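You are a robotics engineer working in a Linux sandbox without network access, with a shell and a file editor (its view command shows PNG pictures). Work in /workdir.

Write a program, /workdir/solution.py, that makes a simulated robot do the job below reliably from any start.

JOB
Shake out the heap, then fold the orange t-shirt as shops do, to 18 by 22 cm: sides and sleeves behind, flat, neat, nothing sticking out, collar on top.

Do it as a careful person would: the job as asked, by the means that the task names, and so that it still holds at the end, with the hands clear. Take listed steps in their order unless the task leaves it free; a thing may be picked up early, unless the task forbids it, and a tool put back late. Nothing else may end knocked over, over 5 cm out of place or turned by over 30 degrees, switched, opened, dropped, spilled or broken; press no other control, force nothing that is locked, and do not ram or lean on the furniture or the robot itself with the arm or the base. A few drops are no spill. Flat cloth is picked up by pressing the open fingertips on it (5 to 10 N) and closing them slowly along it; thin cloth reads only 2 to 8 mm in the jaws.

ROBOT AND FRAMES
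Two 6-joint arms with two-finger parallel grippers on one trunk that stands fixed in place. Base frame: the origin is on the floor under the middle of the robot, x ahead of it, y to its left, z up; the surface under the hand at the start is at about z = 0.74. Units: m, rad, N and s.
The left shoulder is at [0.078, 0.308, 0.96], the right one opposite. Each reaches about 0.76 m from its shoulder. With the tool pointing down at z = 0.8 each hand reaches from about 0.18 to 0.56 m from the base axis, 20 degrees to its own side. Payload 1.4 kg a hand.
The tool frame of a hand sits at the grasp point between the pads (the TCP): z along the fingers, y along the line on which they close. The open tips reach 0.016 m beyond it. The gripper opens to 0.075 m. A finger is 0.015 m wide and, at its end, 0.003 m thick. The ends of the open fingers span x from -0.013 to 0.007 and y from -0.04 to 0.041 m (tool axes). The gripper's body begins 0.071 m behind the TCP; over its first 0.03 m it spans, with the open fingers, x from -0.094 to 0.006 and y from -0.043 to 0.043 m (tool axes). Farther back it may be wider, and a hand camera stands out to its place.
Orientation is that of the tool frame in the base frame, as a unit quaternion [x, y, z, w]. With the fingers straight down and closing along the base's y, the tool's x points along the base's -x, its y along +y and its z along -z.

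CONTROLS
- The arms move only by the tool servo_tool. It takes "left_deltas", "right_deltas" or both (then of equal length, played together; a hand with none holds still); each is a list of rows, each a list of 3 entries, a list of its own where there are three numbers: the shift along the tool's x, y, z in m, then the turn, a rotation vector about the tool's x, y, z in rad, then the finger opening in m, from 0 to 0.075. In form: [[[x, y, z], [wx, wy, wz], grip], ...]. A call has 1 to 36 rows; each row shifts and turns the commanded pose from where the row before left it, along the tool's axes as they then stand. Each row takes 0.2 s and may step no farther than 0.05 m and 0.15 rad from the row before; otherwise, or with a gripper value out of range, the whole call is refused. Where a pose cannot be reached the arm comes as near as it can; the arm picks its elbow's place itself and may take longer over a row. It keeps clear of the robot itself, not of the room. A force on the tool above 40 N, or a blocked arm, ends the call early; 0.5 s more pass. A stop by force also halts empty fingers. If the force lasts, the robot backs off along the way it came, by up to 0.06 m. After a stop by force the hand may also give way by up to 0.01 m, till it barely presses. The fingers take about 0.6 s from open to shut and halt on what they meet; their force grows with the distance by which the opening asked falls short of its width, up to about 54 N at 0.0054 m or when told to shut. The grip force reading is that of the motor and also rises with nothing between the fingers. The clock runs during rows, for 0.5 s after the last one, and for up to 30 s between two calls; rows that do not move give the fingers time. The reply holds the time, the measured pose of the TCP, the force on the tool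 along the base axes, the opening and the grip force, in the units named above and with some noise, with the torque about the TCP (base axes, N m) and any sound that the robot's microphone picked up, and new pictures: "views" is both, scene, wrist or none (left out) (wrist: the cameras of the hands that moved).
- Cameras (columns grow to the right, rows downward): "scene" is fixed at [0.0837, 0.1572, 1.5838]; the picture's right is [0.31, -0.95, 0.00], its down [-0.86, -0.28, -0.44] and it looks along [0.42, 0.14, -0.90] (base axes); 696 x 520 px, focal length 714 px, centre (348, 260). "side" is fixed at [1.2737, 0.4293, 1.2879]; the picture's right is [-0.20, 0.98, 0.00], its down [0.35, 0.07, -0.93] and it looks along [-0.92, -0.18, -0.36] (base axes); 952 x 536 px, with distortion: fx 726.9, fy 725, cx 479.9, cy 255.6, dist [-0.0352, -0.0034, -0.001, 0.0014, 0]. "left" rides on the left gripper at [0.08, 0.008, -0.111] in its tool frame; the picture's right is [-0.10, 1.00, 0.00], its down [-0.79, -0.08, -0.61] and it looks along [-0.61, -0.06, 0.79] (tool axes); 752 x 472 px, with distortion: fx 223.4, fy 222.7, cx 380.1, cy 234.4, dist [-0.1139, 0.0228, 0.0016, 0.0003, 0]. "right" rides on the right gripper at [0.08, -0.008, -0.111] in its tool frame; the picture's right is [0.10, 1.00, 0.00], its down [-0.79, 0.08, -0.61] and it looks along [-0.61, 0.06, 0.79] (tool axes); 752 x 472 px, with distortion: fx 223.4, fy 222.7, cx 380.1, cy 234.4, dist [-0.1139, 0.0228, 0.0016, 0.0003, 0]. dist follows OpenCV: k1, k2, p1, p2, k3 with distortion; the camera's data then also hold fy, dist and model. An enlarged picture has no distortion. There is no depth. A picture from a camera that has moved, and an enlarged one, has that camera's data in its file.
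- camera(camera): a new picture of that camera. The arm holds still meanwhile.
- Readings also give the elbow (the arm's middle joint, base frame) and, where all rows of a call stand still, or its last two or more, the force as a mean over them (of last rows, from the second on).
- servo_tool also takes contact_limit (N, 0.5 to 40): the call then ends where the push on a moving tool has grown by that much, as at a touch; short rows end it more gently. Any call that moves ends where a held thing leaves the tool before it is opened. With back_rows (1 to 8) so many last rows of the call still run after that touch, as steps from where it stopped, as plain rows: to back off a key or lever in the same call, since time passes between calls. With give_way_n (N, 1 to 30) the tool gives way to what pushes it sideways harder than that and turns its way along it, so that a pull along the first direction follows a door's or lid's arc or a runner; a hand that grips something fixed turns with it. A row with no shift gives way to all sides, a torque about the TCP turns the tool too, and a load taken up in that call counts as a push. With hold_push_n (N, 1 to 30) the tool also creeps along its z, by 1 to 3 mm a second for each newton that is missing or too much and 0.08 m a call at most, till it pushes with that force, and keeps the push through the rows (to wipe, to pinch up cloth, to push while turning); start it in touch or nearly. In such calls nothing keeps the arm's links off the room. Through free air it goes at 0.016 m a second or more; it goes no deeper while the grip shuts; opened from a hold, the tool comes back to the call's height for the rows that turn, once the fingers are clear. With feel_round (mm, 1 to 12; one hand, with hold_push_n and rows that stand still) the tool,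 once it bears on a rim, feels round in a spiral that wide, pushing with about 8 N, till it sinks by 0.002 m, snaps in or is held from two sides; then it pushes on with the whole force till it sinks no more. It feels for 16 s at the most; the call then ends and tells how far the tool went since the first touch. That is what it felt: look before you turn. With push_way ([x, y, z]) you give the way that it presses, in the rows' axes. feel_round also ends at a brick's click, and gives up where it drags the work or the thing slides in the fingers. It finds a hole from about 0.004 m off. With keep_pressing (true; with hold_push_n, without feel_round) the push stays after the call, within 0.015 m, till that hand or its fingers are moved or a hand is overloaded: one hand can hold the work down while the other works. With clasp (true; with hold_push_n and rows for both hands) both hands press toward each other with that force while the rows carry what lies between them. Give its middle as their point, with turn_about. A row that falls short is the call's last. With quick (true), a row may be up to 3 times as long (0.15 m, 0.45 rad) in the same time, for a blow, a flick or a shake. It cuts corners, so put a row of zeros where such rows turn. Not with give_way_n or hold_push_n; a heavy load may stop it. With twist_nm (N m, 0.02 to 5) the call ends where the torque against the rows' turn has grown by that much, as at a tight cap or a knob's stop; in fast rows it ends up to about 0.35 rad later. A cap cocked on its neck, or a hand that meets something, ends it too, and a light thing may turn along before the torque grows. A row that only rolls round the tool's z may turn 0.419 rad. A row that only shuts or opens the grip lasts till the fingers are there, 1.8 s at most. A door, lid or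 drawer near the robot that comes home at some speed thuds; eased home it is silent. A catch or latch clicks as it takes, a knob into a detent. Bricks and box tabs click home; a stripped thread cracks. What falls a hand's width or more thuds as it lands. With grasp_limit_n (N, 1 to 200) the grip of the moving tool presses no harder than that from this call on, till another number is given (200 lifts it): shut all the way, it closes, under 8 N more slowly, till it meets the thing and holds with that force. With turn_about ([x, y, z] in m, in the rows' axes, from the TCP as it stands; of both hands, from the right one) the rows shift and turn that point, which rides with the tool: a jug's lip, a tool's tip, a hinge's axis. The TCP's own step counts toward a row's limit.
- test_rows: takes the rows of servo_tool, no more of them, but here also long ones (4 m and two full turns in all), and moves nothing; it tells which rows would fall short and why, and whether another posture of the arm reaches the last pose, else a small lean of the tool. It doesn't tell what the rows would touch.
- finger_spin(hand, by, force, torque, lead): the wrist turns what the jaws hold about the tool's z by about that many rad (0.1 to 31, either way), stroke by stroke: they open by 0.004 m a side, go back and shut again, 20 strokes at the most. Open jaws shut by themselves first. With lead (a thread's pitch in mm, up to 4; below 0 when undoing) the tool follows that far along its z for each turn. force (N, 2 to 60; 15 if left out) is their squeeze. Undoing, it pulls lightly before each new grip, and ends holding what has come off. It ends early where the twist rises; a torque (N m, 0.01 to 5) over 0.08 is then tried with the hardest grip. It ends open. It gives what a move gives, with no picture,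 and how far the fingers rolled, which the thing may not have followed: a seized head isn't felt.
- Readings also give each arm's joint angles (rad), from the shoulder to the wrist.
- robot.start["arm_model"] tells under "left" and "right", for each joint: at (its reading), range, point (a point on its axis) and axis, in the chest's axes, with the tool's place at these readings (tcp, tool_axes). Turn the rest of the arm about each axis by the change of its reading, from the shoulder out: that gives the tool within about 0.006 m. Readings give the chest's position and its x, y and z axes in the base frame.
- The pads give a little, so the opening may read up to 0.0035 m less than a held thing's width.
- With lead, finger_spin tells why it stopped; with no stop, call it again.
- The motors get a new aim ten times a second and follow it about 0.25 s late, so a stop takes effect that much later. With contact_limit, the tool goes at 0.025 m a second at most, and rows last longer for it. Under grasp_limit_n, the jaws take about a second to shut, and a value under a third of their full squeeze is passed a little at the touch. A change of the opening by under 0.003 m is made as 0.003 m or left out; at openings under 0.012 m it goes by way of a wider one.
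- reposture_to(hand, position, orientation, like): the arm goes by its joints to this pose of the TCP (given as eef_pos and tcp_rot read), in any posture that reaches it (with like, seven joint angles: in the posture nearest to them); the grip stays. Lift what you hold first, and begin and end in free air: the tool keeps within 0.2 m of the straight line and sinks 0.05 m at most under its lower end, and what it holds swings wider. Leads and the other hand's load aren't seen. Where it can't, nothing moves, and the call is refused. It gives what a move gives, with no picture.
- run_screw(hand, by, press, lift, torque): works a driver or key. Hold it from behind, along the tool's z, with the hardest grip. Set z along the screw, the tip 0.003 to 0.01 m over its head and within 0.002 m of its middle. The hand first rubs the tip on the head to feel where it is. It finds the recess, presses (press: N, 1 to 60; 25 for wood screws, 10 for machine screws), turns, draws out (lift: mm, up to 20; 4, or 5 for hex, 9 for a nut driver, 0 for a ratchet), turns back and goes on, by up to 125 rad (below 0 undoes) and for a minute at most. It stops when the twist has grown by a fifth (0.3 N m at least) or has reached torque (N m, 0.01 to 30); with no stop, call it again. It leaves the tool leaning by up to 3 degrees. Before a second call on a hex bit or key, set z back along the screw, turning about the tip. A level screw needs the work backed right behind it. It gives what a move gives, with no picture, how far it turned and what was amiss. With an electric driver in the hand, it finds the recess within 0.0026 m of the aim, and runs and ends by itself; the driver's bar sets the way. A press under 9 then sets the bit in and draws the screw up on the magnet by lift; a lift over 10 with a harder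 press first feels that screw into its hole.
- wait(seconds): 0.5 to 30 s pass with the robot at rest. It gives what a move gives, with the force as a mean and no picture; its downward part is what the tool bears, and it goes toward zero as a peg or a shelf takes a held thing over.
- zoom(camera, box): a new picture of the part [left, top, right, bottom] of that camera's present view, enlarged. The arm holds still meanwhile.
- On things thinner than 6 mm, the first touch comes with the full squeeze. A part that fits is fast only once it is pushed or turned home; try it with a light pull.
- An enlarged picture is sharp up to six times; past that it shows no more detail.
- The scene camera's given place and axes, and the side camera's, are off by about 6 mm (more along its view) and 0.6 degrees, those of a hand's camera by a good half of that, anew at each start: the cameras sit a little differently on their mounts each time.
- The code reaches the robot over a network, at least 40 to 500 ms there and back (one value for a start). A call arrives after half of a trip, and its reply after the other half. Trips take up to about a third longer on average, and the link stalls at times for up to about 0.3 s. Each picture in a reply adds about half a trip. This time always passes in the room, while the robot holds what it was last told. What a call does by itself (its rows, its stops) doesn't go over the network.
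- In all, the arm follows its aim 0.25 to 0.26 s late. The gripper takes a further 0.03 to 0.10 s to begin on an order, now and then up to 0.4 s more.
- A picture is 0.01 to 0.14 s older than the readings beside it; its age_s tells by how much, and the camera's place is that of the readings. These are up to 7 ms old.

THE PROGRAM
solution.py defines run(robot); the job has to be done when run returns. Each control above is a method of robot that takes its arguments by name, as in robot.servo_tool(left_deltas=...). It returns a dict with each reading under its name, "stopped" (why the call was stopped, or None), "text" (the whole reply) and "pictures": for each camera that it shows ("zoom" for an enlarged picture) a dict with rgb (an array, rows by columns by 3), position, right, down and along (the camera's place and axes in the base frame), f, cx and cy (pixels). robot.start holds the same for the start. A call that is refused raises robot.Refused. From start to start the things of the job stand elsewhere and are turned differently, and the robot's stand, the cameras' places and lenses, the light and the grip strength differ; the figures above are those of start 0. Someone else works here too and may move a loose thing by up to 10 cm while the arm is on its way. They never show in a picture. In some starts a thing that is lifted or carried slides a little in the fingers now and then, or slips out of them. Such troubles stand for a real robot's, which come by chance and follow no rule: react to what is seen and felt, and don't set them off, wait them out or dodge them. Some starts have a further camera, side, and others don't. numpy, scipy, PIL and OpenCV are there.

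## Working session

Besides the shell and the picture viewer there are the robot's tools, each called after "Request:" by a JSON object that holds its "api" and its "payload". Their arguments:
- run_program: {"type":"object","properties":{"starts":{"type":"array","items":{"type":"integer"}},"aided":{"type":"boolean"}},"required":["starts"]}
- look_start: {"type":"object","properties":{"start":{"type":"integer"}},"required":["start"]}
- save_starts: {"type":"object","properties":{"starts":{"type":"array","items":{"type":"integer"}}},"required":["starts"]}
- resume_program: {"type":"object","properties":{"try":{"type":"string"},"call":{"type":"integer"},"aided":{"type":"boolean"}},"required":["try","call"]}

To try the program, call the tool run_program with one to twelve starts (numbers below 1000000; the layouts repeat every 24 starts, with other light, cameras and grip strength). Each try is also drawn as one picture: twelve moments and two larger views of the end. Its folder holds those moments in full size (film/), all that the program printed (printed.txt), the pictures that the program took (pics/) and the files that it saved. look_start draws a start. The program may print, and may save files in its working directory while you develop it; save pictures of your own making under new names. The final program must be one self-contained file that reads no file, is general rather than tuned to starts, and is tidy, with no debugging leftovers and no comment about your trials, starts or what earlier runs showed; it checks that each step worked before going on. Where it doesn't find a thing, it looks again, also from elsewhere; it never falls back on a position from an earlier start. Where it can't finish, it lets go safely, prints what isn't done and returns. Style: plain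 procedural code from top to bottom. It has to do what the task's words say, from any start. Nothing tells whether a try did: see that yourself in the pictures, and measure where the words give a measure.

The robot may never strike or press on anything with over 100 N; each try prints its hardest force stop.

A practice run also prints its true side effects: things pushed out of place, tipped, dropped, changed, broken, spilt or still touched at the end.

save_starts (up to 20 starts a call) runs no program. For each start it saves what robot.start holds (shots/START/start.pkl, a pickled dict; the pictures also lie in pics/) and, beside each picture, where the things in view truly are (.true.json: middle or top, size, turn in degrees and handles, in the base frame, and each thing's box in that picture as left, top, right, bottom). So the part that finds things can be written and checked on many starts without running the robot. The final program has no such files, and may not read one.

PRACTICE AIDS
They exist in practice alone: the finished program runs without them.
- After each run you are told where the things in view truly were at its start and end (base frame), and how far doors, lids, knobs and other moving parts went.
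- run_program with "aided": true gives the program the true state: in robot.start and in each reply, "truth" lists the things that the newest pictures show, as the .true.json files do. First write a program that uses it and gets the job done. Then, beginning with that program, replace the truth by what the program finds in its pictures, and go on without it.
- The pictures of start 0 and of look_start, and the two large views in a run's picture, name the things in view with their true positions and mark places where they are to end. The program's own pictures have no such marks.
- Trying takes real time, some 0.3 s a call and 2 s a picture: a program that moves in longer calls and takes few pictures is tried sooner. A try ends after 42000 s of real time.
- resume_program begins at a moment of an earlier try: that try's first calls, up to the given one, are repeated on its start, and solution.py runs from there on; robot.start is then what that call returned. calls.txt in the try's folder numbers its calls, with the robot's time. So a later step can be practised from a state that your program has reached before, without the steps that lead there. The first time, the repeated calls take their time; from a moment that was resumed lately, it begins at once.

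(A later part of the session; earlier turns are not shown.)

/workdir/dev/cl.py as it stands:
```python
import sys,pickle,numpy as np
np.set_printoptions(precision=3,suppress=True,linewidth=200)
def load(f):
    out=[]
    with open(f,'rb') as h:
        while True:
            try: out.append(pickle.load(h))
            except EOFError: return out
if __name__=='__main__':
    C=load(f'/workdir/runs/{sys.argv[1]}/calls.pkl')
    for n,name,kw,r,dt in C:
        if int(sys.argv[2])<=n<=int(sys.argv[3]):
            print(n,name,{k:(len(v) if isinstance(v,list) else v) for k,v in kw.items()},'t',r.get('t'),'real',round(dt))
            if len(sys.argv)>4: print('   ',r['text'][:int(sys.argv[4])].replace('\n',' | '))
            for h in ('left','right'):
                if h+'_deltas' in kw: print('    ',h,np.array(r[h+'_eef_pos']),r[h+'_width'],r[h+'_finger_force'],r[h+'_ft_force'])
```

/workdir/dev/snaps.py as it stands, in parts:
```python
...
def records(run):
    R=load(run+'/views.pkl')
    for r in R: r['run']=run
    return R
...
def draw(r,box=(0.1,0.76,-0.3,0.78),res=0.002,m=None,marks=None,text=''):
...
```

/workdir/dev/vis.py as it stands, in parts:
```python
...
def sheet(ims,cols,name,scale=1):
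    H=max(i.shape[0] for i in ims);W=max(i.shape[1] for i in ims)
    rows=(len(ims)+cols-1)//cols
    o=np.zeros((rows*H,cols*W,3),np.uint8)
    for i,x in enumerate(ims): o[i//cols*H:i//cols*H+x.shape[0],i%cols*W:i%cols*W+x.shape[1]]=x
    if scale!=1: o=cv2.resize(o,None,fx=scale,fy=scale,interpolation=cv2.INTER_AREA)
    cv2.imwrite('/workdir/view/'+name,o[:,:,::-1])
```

```bash
cd /workdir/runs; for d in 016_start*; do echo "== $d $(head -1 $d/log.txt | cut -c8-)"; grep -E "SETBACK|STOPPED|SHORT|CAP|\] (pair|hem|fit|spread|END|strip) |WITHDRAW" $d/log.txt | sed -E 's/ top .*//' | cut -c1-130; done
```

```text
== 016_start76 {'route': 'hem', 'uF': 0.1, 'drag': 0.02, 'wipe': 1, 'uL': 0.1, 'uR': 0.09, 'vT': 0.02, 'aside': 0.02, 'landing': 0.05, 'arch': 0.17}
[18 t40.4] pair [(2, 0.015), (3, 0.016)] 0.4585 open 0.49
[25 t56.2] hem [(1, 0.016), (0, 0.021)] 0.2814 open 0.54
[33 t70.8] spread 0.4021
[37 t81.8] fit 0.0037 [0.332 0.167] 103 face_up True true 1.0
[47 t104.9] fit 0.0096 [0.293 0.23 ] 87 face_up False true -1.0
[64 t144.7] STOPPED stopped in row 7 (left hand): the force on the tool passed its limit at 40 N (the readings are from after the 
[66 t149.8] SETBACK the fingers catch no cloth
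[88 t203.9] pair [(4, 0.055), (0, 0.02)] 0.4689 open 0.31
[97 t220.4] pair [(4, 0.047), (1, 0.006)] 0.4008 open 0.48
[107 t238.1] pair [(3, 0.015), (1, 0.006)] 0.4913 open 0.4
[116 t254.7] pair [(3, 0.015), (2, 0.008)] 0.4636 open 0.56
[124 t271.3] hem [(0, 0.022), (1, 0.022)] 0.3009 open 0.53
[132 t286.3] spread 0.3963
[136 t301.9] fit 0.0063 [0.365 0.142] 104 face_up False true -1.0
[145 t328.4] fit 0.0071 [0.285 0.104] 89 face_up True true 1.0
[155 t355.8] fit 0.0037 [0.332 0.199] 89 face_up False true -1.0
[167 t384.1] strip [0.359 0.207] 93 0.4253
[172 t397.3] strip [ 0.325 -0.157] 97 0.4242
[172 t397.3] SETBACK the hands can't reach the cloth
== 016_start77 {'route': 'hem', 'uF': 0.13, 'drag': 0.02, 'wipe': 0, 'uL': 0.1, 'uR': 0.09, 'vT': 0.02, 'aside': 0.02, 'landing': 0.05, 'arch': 0.28}
[17 t43.3] pair [(3, 0.026), (2, 0.024)] 0.4844 open 0.46
[24 t61.5] hem [(0, 0.016), (1, 0.007)] 0.2787 open 0.53
[30 t76.7] spread 0.3362
[34 t88.8] fit 0.0079 [0.345 0.158] 92 face_up False true -1.0
[34 t88.8] SETBACK no cloth is where it was expected
[54 t141.0] pair [(3, 0.09), (1, 0.008)] 0.4857 open 0.33
[63 t160.6] pair [(3, 0.095), (2, 0.019)] 0.3931 open 0.51
[72 t182.0] pair [(0, 0.05), (2, 0.019)] 0.445 open 0.39
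[81 t201.1] pair [(0, 0.044), (4, 0.034)] 0.4017 open 0.23
[87 t217.4] pair [(3, 0.023), (4, 0.033)] 0.2419 open 0.28
[90 t226.3] SETBACK the shirt doesn't come to hang by its sleeves
== 016_start78 {'route': 'diag', 'uF': 0.1, 'drag': 0.05, 'wipe': 1, 'uL': 0.09, 'uR': 0.105, 'vT': 0.04, 'aside': 0.028, 'landing': 0.03, 'arch': 0.17}
[16 t42.9] pair [(3, 0.03), (2, 0.027)] 0.4812 open 0.48
[25 t61.8] hem [(3, 0.029), (1, 0.013)] 0.4942 open 0.39
[33 t77.9] spread 0.4038
[37 t94.4] fit 0.0044 [0.351 0.18 ] 97 face_up False true -1.0
[37 t94.4] SETBACK the hands can't reach the cloth
[57 t145.2] pair [(4, 0.033), (1, 0.017)] 0.4909 open 0.4
[66 t164.2] pair [(4, 0.04), (0, 0.02)] 0.4626 open 0.5
[76 t183.9] pair [(2, 0.017), (0, 0.019)] 0.5337 open 0.39
[85 t202.9] pair [(2, 0.018), (3, 0.018)] 0.4922 open 0.55
[94 t221.7] hem [(2, 0.018), (0, 0.029)] 0.5044 open 0.26
[100 t235.8] spread 0.336
[104 t247.9] fit 0.0164 [0.101 0.268] 66 face_up True true -1.0
[104 t247.9] SETBACK the shirt doesn't come to lie flat
== 016_start79 {'route': 'hem', 'uF': 0.13, 'drag': 0.05, 'wipe': 0, 'uL': 0.09, 'uR': 0.105, 'vT': 0.04, 'aside': 0.028, 'landing': 0.03, 'arch': 0.28}
[19 t40.9] pair [(2, 0.017), (3, 0.025)] 0.4878 open 0.44
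[27 t57.5] hem [(1, 0.018), (0, 0.018)] 0.3091 open 0.49
[32 t69.7] spread 0.3092
[32 t69.7] SETBACK the shirt doesn't hang by a shoulder and the hem
[53 t114.0] pair [(1, 0.138), (3, 0.016)] 0.3899 open 0.34
[62 t132.0] pair [(2, 0.013), (3, 0.015)] 0.4779 open 0.49
[72 t148.9] hem [(2, 0.013), (0, 0.017)] 0.4991 open 0.31
[81 t163.5] spread 0.4244
[85 t174.2] fit 0.0093 [0.35 0.16] 101 face_up True true 1.0
[95 t196.2] fit 0.0048 [0.313 0.249] 94 face_up False true -1.0
[107 t227.4] strip [0.332 0.262] 93 0.4231
[112 t241.0] strip [ 0.325 -0.161] 95 0.4222
[112 t241.0] SETBACK the hands can't reach the cloth
== 016_start80 {'route': 'hem', 'uF': 0.1, 'drag': 0.02, 'wipe': 0, 'uL': 0.09, 'uR': 0.105, 'vT': 0.02, 'aside': 0.028, 'landing': 0.03, 'arch': 0.17}
[19 t40.2] pair [(2, 0.026), (3, 0.018)] 0.5031 open 0.44
[26 t55.3] hem [(1, 0.014), (0, 0.028)] 0.279 open 0.49
[34 t69.5] spread 0.3994
[38 t80.2] fit 0.0044 [0.312 0.139] 94 face_up True true 1.0
[47 t101.3] fit 0.0035 [0.322 0.133] 91 face_up False true -1.0
[59 t129.1] strip [0.335 0.134] 90 0.4218
[64 t141.1] strip [ 0.335 -0.16 ] 98 0.4197
[64 t141.1] SETBACK the hands can't reach the cloth
== 016_start81 {'route': 'diag', 'uF': 0.13, 'drag': 0.02, 'wipe': 1, 'uL': 0.1, 'uR': 0.105, 'vT': 0.02, 'aside': 0.028, 'landing': 0.05, 'arch': 0.28}
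[19 t42.3] pair [(2, 0.021), (3, 0.039)] 0.5139 open 0.42
[29 t64.8] hem [(2, 0.021), (0, 0.016)] 0.5323 open 0.29
[38 t80.2] spread 0.4295
[42 t91.7] fit 0.0106 [0.327 0.158] 94 face_up True true 1.0
[42 t91.7] SETBACK the hands can't reach the cloth
[63 t140.2] pair [(4, 0.063), (0, 0.059)] 0.4722 open 0.28
[72 t158.4] pair [(4, 0.07), (0, 0.061)] 0.4596 open 0.3
[79 t180.7] pair [(4, 0.068), (3, 0.024)] 0.2806 open 0.41
[89 t200.7] pair [(1, 0.048), (3, 0.023)] 0.4224 open 0.27
[100 t221.6] pair [(1, 0.061), (4, 0.079)] 0.3805 open 0.25
[104 t230.3] SETBACK the shirt doesn't come to hang by its sleeves
== 016_start82 {'route': 'hem', 'uF': 0.1, 'drag': 0.05, 'wipe': 0, 'uL': 0.1, 'uR': 0.105, 'vT': 0.04, 'aside': 0.028, 'landing': 0.05, 'arch': 0.17}
[17 t38.0] pair [(3, 0.035), (2, 0.029)] 0.473 open 0.46
[24 t53.2] hem [(0, 0.02), (1, 0.027)] 0.2745 open 0.53
[32 t68.0] spread 0.3975
[36 t83.5] fit 0.0114 [0.347 0.133] 97 face_up False true -1.0
[47 t106.9] fit 0.0098 [0.177 0.122] 75 face_up True true 1.0
[57 t130.3] fit 0.004 [0.376 0.126] 94 face_up False true -1.0
[69 t163.0] strip [0.338 0.128] 90 0.4282
[74 t175.7] strip [ 0.327 -0.143] 96 0.4155
[74 t175.7] SETBACK the hands can't reach the cloth
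== 016_start83 {'route': 'hem', 'uF': 0.13, 'drag': 0.05, 'wipe': 1, 'uL': 0.1, 'uR': 0.105, 'vT': 0.04, 'aside': 0.028, 'landing': 0.05, 'arch': 0.28}
[16 t45.6] pair [(3, 0.03), (2, 0.024)] 0.4702 open 0.45
[23 t64.8] hem [(0, 0.015), (1, 0.025)] 0.279 open 0.54
[29 t80.8] spread 0.332
[33 t98.2] fit 0.0105 [0.312 0.149] 89 face_up False true -1.0
[33 t98.2] SETBACK no cloth is where it was expected
[52 t151.6] pair [(4, 0.043), (0, 0.114)] 0.4596 open 0.26
[60 t171.4] pair [(4, 0.042), (0, 0.105)] 0.4667 open 0.29
[69 t192.1] pair [(2, 0.016), (1, 0.12)] 0.3944 open 0.57
[79 t216.1] pair [(2, 0.016), (3, 0.067)] 0.464 open 0.43
[88 t236.5] pair [(1, 0.008), (3, 0.059)] 0.4554 open 0.29
[91 t245.8] SETBACK the shirt doesn't come to hang by its sleeves
== 016_start84 {'route': 'diag', 'uF': 0.1, 'drag': 0.02, 'wipe': 1, 'uL': 0.09, 'uR': 0.09, 'vT': 0.02, 'aside': 0.02, 'landing': 0.03, 'arch': 0.17}
[16 t36.7] pair [(3, 0.023), (2, 0.04)] 0.4753 open 0.46
[25 t52.5] hem [(3, 0.023), (1, 0.018)] 0.4906 open 0.38
[33 t66.0] spread 0.4019
[37 t80.9] fit 0.0116 [0.342 0.166] 96 face_up False true -1.0
[47 t105.3] fit 0.0135 [0.342 0.164] 116 face_up True true -1.0
[57 t131.1] fit 0.0078 [0.208 0.142] 75 face_up False true -1.0
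[57 t131.1] SETBACK no cloth is where it was expected
== 016_start85 {'route': 'hem', 'uF': 0.13, 'drag': 0.02, 'wipe': 0, 'uL': 0.09, 'uR': 0.09, 'vT': 0.02, 'aside': 0.02, 'landing': 0.03, 'arch': 0.28}
[17 t38.2] pair [(3, 0.025), (2, 0.03)] 0.4834 open 0.49
[24 t53.4] hem [(0, 0.019), (1, 0.03)] 0.2805 open 0.54
[29 t65.5] spread 0.3026
[29 t65.5] SETBACK the shirt doesn't hang by a shoulder and the hem
[48 t108.4] pair [(3, 0.016), (1, 0.097)] 0.4428 open 0.32
[57 t124.9] pair [(3, 0.017), (2, 0.016)] 0.4782 open 0.5
[67 t142.0] hem [(3, 0.017), (1, 0.016)] 0.5097 open 0.27
[67 t142.0] SETBACK no shoulder
== 016_start86 {'route': 'hem', 'uF': 0.1, 'drag': 0.05, 'wipe': 1, 'uL': 0.09, 'uR': 0.09, 'vT': 0.04, 'aside': 0.02, 'landing': 0.03, 'arch': 0.17}
[16 t41.5] pair [(3, 0.028), (2, 0.025)] 0.4733 open 0.49
[23 t58.9] hem [(0, 0.035), (1, 0.025)] 0.2726 open 0.46
[29 t73.1] spread 0.3326
[33 t84.7] fit 0.0133 [0.361 0.082] 99 face_up False true -1.0
[33 t84.7] SETBACK the shirt doesn't lie as it should
[53 t134.0] pair [(4, 0.055), (1, 0.073)] 0.4724 open 0.33
[63 t154.3] pair [(2, 0.033), (1, 0.045)] 0.3697 open 0.53
[73 t175.8] pair [(2, 0.031), (3, 0.085)] 0.4389 open 0.45
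[80 t193.2] hem [(1, 0.012), (0, 0.02)] 0.2748 open 0.49
[87 t208.1] spread 0.3643
[91 t224.6] fit 0.0122 [0.328 0.117] 92 face_up True true 1.0
[101 t250.9] fit 0.0145 [0.103 0.056] 66 face_up False true 1.0
[101 t250.9] SETBACK the shirt doesn't come to lie flat
== 016_start87 {'route': 'diag', 'uF': 0.13, 'drag': 0.05, 'wipe': 0, 'uL': 0.1, 'uR': 0.09, 'vT': 0.04, 'aside': 0.02, 'landing': 0.05, 'arch': 0.28}
[10 t26.9] STOPPED stopped in row 9 (right hand): the held thing left the tool; the commanded pose is now the measured one
[10 t29.1] SETBACK stopped in row 9 (right hand): the held thing left the tool; the commanded pose is now the measured one
[30 t71.9] pair [(3, 0.051), (2, 0.02)] 0.4735 open 0.47
[39 t89.0] hem [(3, 0.025), (1, 0.012)] 0.4462 open 0.41
[46 t102.7] spread 0.3717
[50 t114.2] fit 0.0077 [0.374 0.149] 103 face_up False true -1.0
[50 t114.2] SETBACK the hands can't reach the cloth
[70 t162.1] pair [(3, 0.017), (1, 0.006)] 0.5017 open 0.43
[79 t179.2] pair [(3, 0.017), (2, 0.021)] 0.4705 open 0.46
[88 t196.1] hem [(3, 0.018), (1, 0.015)] 0.5027 open 0.36
[96 t210.7] spread 0.3988
[100 t222.0] fit 0.0044 [0.37  0.185] 99 face_up False true -1.0
[100 t222.0] SETBACK the hands can't reach the cloth
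```

```bash
cd /workdir/dev; python - <<'E'
import glob,re
from snaps import *
from vis import sheet
ims=[]
for n in (76,77,79,80,82,83,85,86):
    R=records(f'/workdir/runs/016_start{n}')
    k=[i for i,r in enumerate(R) if r['tag']=='hem.look'][0]
    pts=[r['marks'][0] for r in R[k+1:k+4] if r['tag']=='hem.pinch']
    ims.append(draw(R[k],(0.18,0.56,-0.14,0.4),0.0011,marks=list(R[k]['marks'])+pts[-1:]))
sheet(ims,4,'a.png',1)
ims=[]
for run in sorted(glob.glob('/workdir/runs/016_start*')):
    ims+=[draw(r,(0.1,0.68,0.0,0.72),0.002) for r in records(run) if r['tag']=='flat.look']
print(len(ims)); sheet(ims,6,'b.png',1)
E
```

```text
25
```

View /workdir/view/a.png

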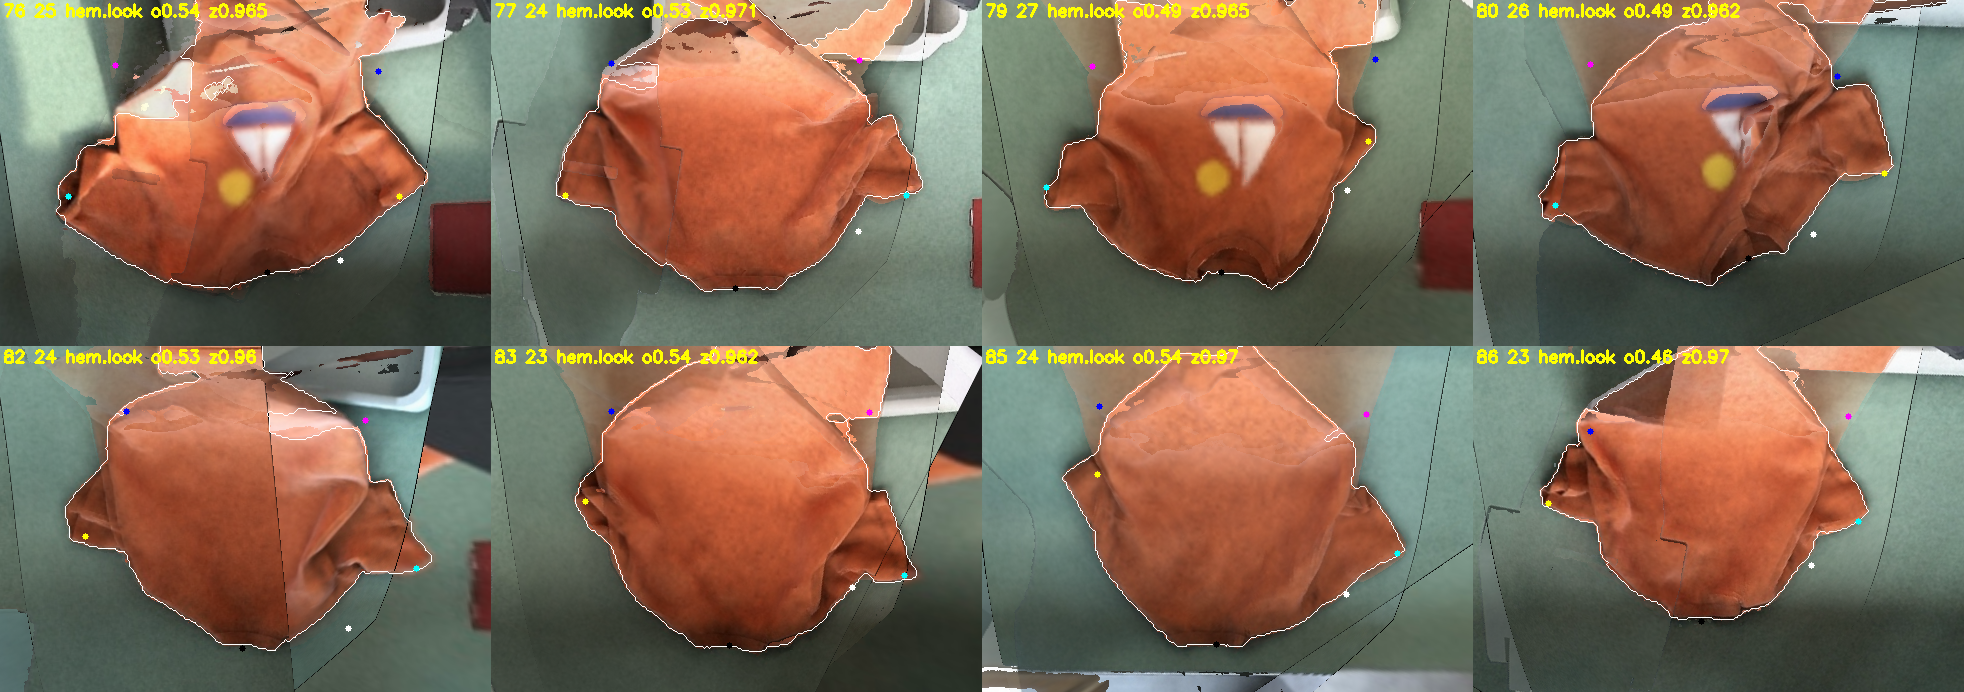

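View /workdir/view/b.png

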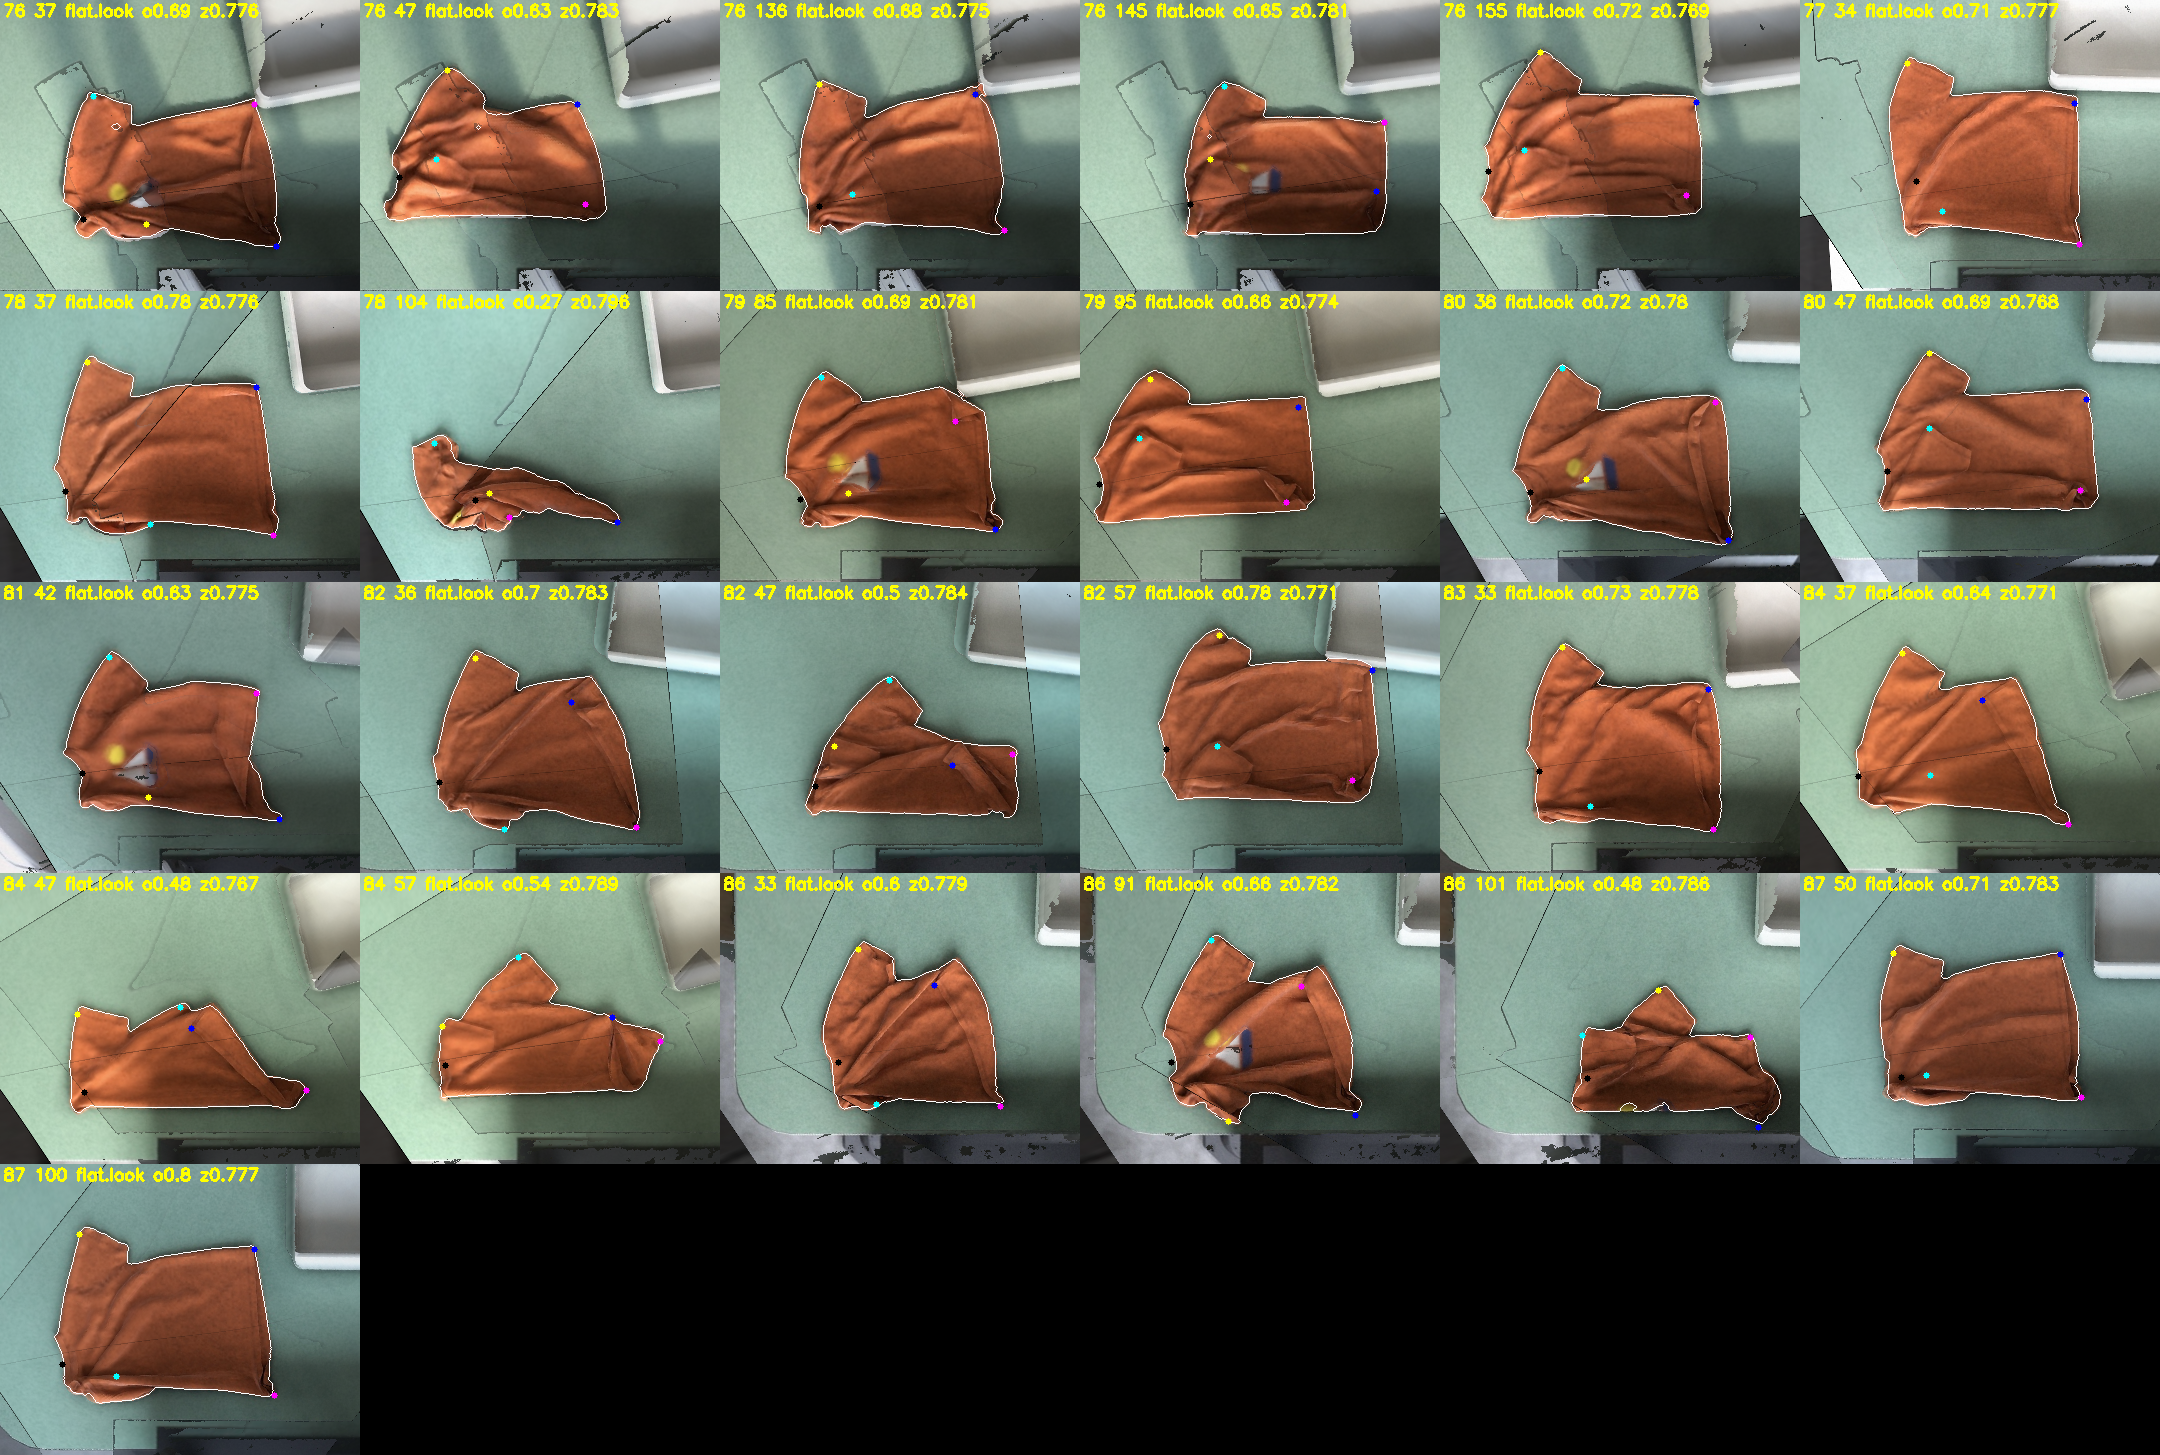

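```bash
cd /workdir/runs; ls 016_start84/film 016_start82/film; grep -E "^(3[0-6]) " 016_start84/calls.txt | cut -c1-150; sed -n '/hem \[/,/flat look/p' 016_start84/log.txt | head -30 | cut -c1-200;  sed -n '/hem \[/,/flat look/p' 016_start82/log.txt | head -18 | cut -c1-200; sed -n '/hem \[/,/flat look/p' 016_start80/log.txt | head -18 | cut -c1-200
```

```text
016_start82/film:
00_0s.png
01_18s.png
02_31s.png
03_45s.png
04_61s.png
05_80s.png
06_95s.png
07_113s.png
08_130s.png
09_145s.png
10_163s.png
11_176s.png

016_start84/film:
00_0s.png
01_12s.png
02_20s.png
03_37s.png
04_48s.png
05_59s.png
06_72s.png
07_81s.png
08_93s.png
09_111s.png
10_129s.png
11_131s.png
30 63.0 s servo_tool
31 63.8 s servo_tool
32 64.6 s servo_tool
33 66.0 s servo_tool
34 71.8 s servo_tool
35 77.7 s servo_tool
36 79.3 s servo_tool
[25 t52.5] hem [(3, 0.023), (1, 0.018)] 0.4906 open 0.38 top 0.87 [ 0.357  0.116  0.747  0.45  -0.115  0.857  0.323  0.008  0.741  0.466  0.374  0.848  0.345  0.251  0.746]
[27 t56.1]   pinch left [0.3   0.158] moved [3.986 0.233] agreed 43.0 shift [-1.318 -1.536  2.068]
[28 t59.2]   closed left bite 0.028 0.009 head -87 tilt 0.28 off 0 lag [17.37  -4.439 12.779] 11.0 w 0.0025 52.7
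[29 t62.2]   stretch 0.32 0.3167
[30 t63.0]   stretch 0.352 0.3474
[31 t63.8]   stretch 0.384 0.3791
[32 t64.6]   stretch 0.416 0.4019
[33 t66.0] spread 0.4019
[33 t66.0] place [0.335 0.14 ] 89.9544 0.0011
[34 t71.8] laid 0.3975 [('left', array([0.238, 0.545, 0.763]), 0.0022), ('right', array([0.228, 0.169, 0.772]), 0.0029)]
[37 t80.9] flat look [73, 93, 0, 79, 91] area 0.0958 open 0.64 top 0.771 [0.445 0.355 0.748 0.197 0.183 0.742 0.295 0.459 0.741 0.538 0.516 0.743 0.293 0.604 0.744]
[24 t53.2] hem [(0, 0.02), (1, 0.027)] 0.2745 open 0.53 top 0.96 [ 0.488  0.261  0.946  0.479 -0.002  0.945  0.316 -0.058  0.746  0.351  0.307  0.741  0.228  0.134  0.745]
[26 t57.3]   pinch left [0.272 0.03 ] moved [-21.959 -12.368] agreed 0.0 shift [ 1.1   -0.033  0.   ]
[27 t60.6]   closed left bite 0.028 0.009 head -61 tilt 0.2 off 3 lag [ 9.954 -0.79  17.459] 11.4 w 0.0022 55.7
[28 t64.2]   stretch 0.32 0.3173
[29 t65.0]   stretch 0.352 0.3481
[30 t65.8]   stretch 0.384 0.3754
[31 t66.6]   stretch 0.416 0.3975
[32 t68.0] spread 0.3975
[32 t68.0] place [0.335 0.15 ] 89.9544 0.0068
[33 t74.2] laid 0.3931 [('left', array([0.243, 0.553, 0.768]), 0.0022), ('right', array([0.235, 0.184, 0.774]), 0.0025)]
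[36 t83.5] flat look [60, 118, 0, 60, 120] area 0.1057 open 0.7 top 0.783 [0.44  0.298 0.749 0.19  0.167 0.753 0.186 0.431 0.741 0.528 0.49  0.742 0.28  0.561 0.743]
[26 t55.3] hem [(1, 0.014), (0, 0.028)] 0.279 open 0.49 top 0.962 [ 0.476  0.     0.947  0.49   0.271  0.95   0.334  0.31   0.743  0.37  -0.052  0.744  0.276  0.098  0.75 ]
[28 t59.1]   pinch left [0.31 0.03] moved [-7.569 -4.263] agreed 3.0 shift [ 0.7   -0.883  0.   ]
[29 t62.2]   closed left bite 0.028 0.009 head -61 tilt 0.36 off 3 lag [ 21.07  -12.586  24.425] 12.9 w 0.0031 53.5
[30 t65.7]   stretch 0.32 0.3153
[31 t66.5]   stretch 0.352 0.3467
[32 t67.3]   stretch 0.384 0.3764
[33 t68.1]   stretch 0.416 0.3994
[34 t69.5] spread 0.3994
[34 t69.5] place [0.335 0.13 ] 89.9544 0.0001
[35 t75.3] laid 0.395 [('left', array([0.243, 0.539, 0.767]), 0.0031), ('right', array([0.229, 0.156, 0.771]), 0.0029)]
[38 t80.2] flat look [71, 103, 0, 74, 87] area 0.1107 open 0.72 top 0.78 [0.182 0.145 0.763 0.459 0.17  0.766 0.527 0.477 0.746 0.304 0.429 0.741 0.278 0.54  0.742]
```

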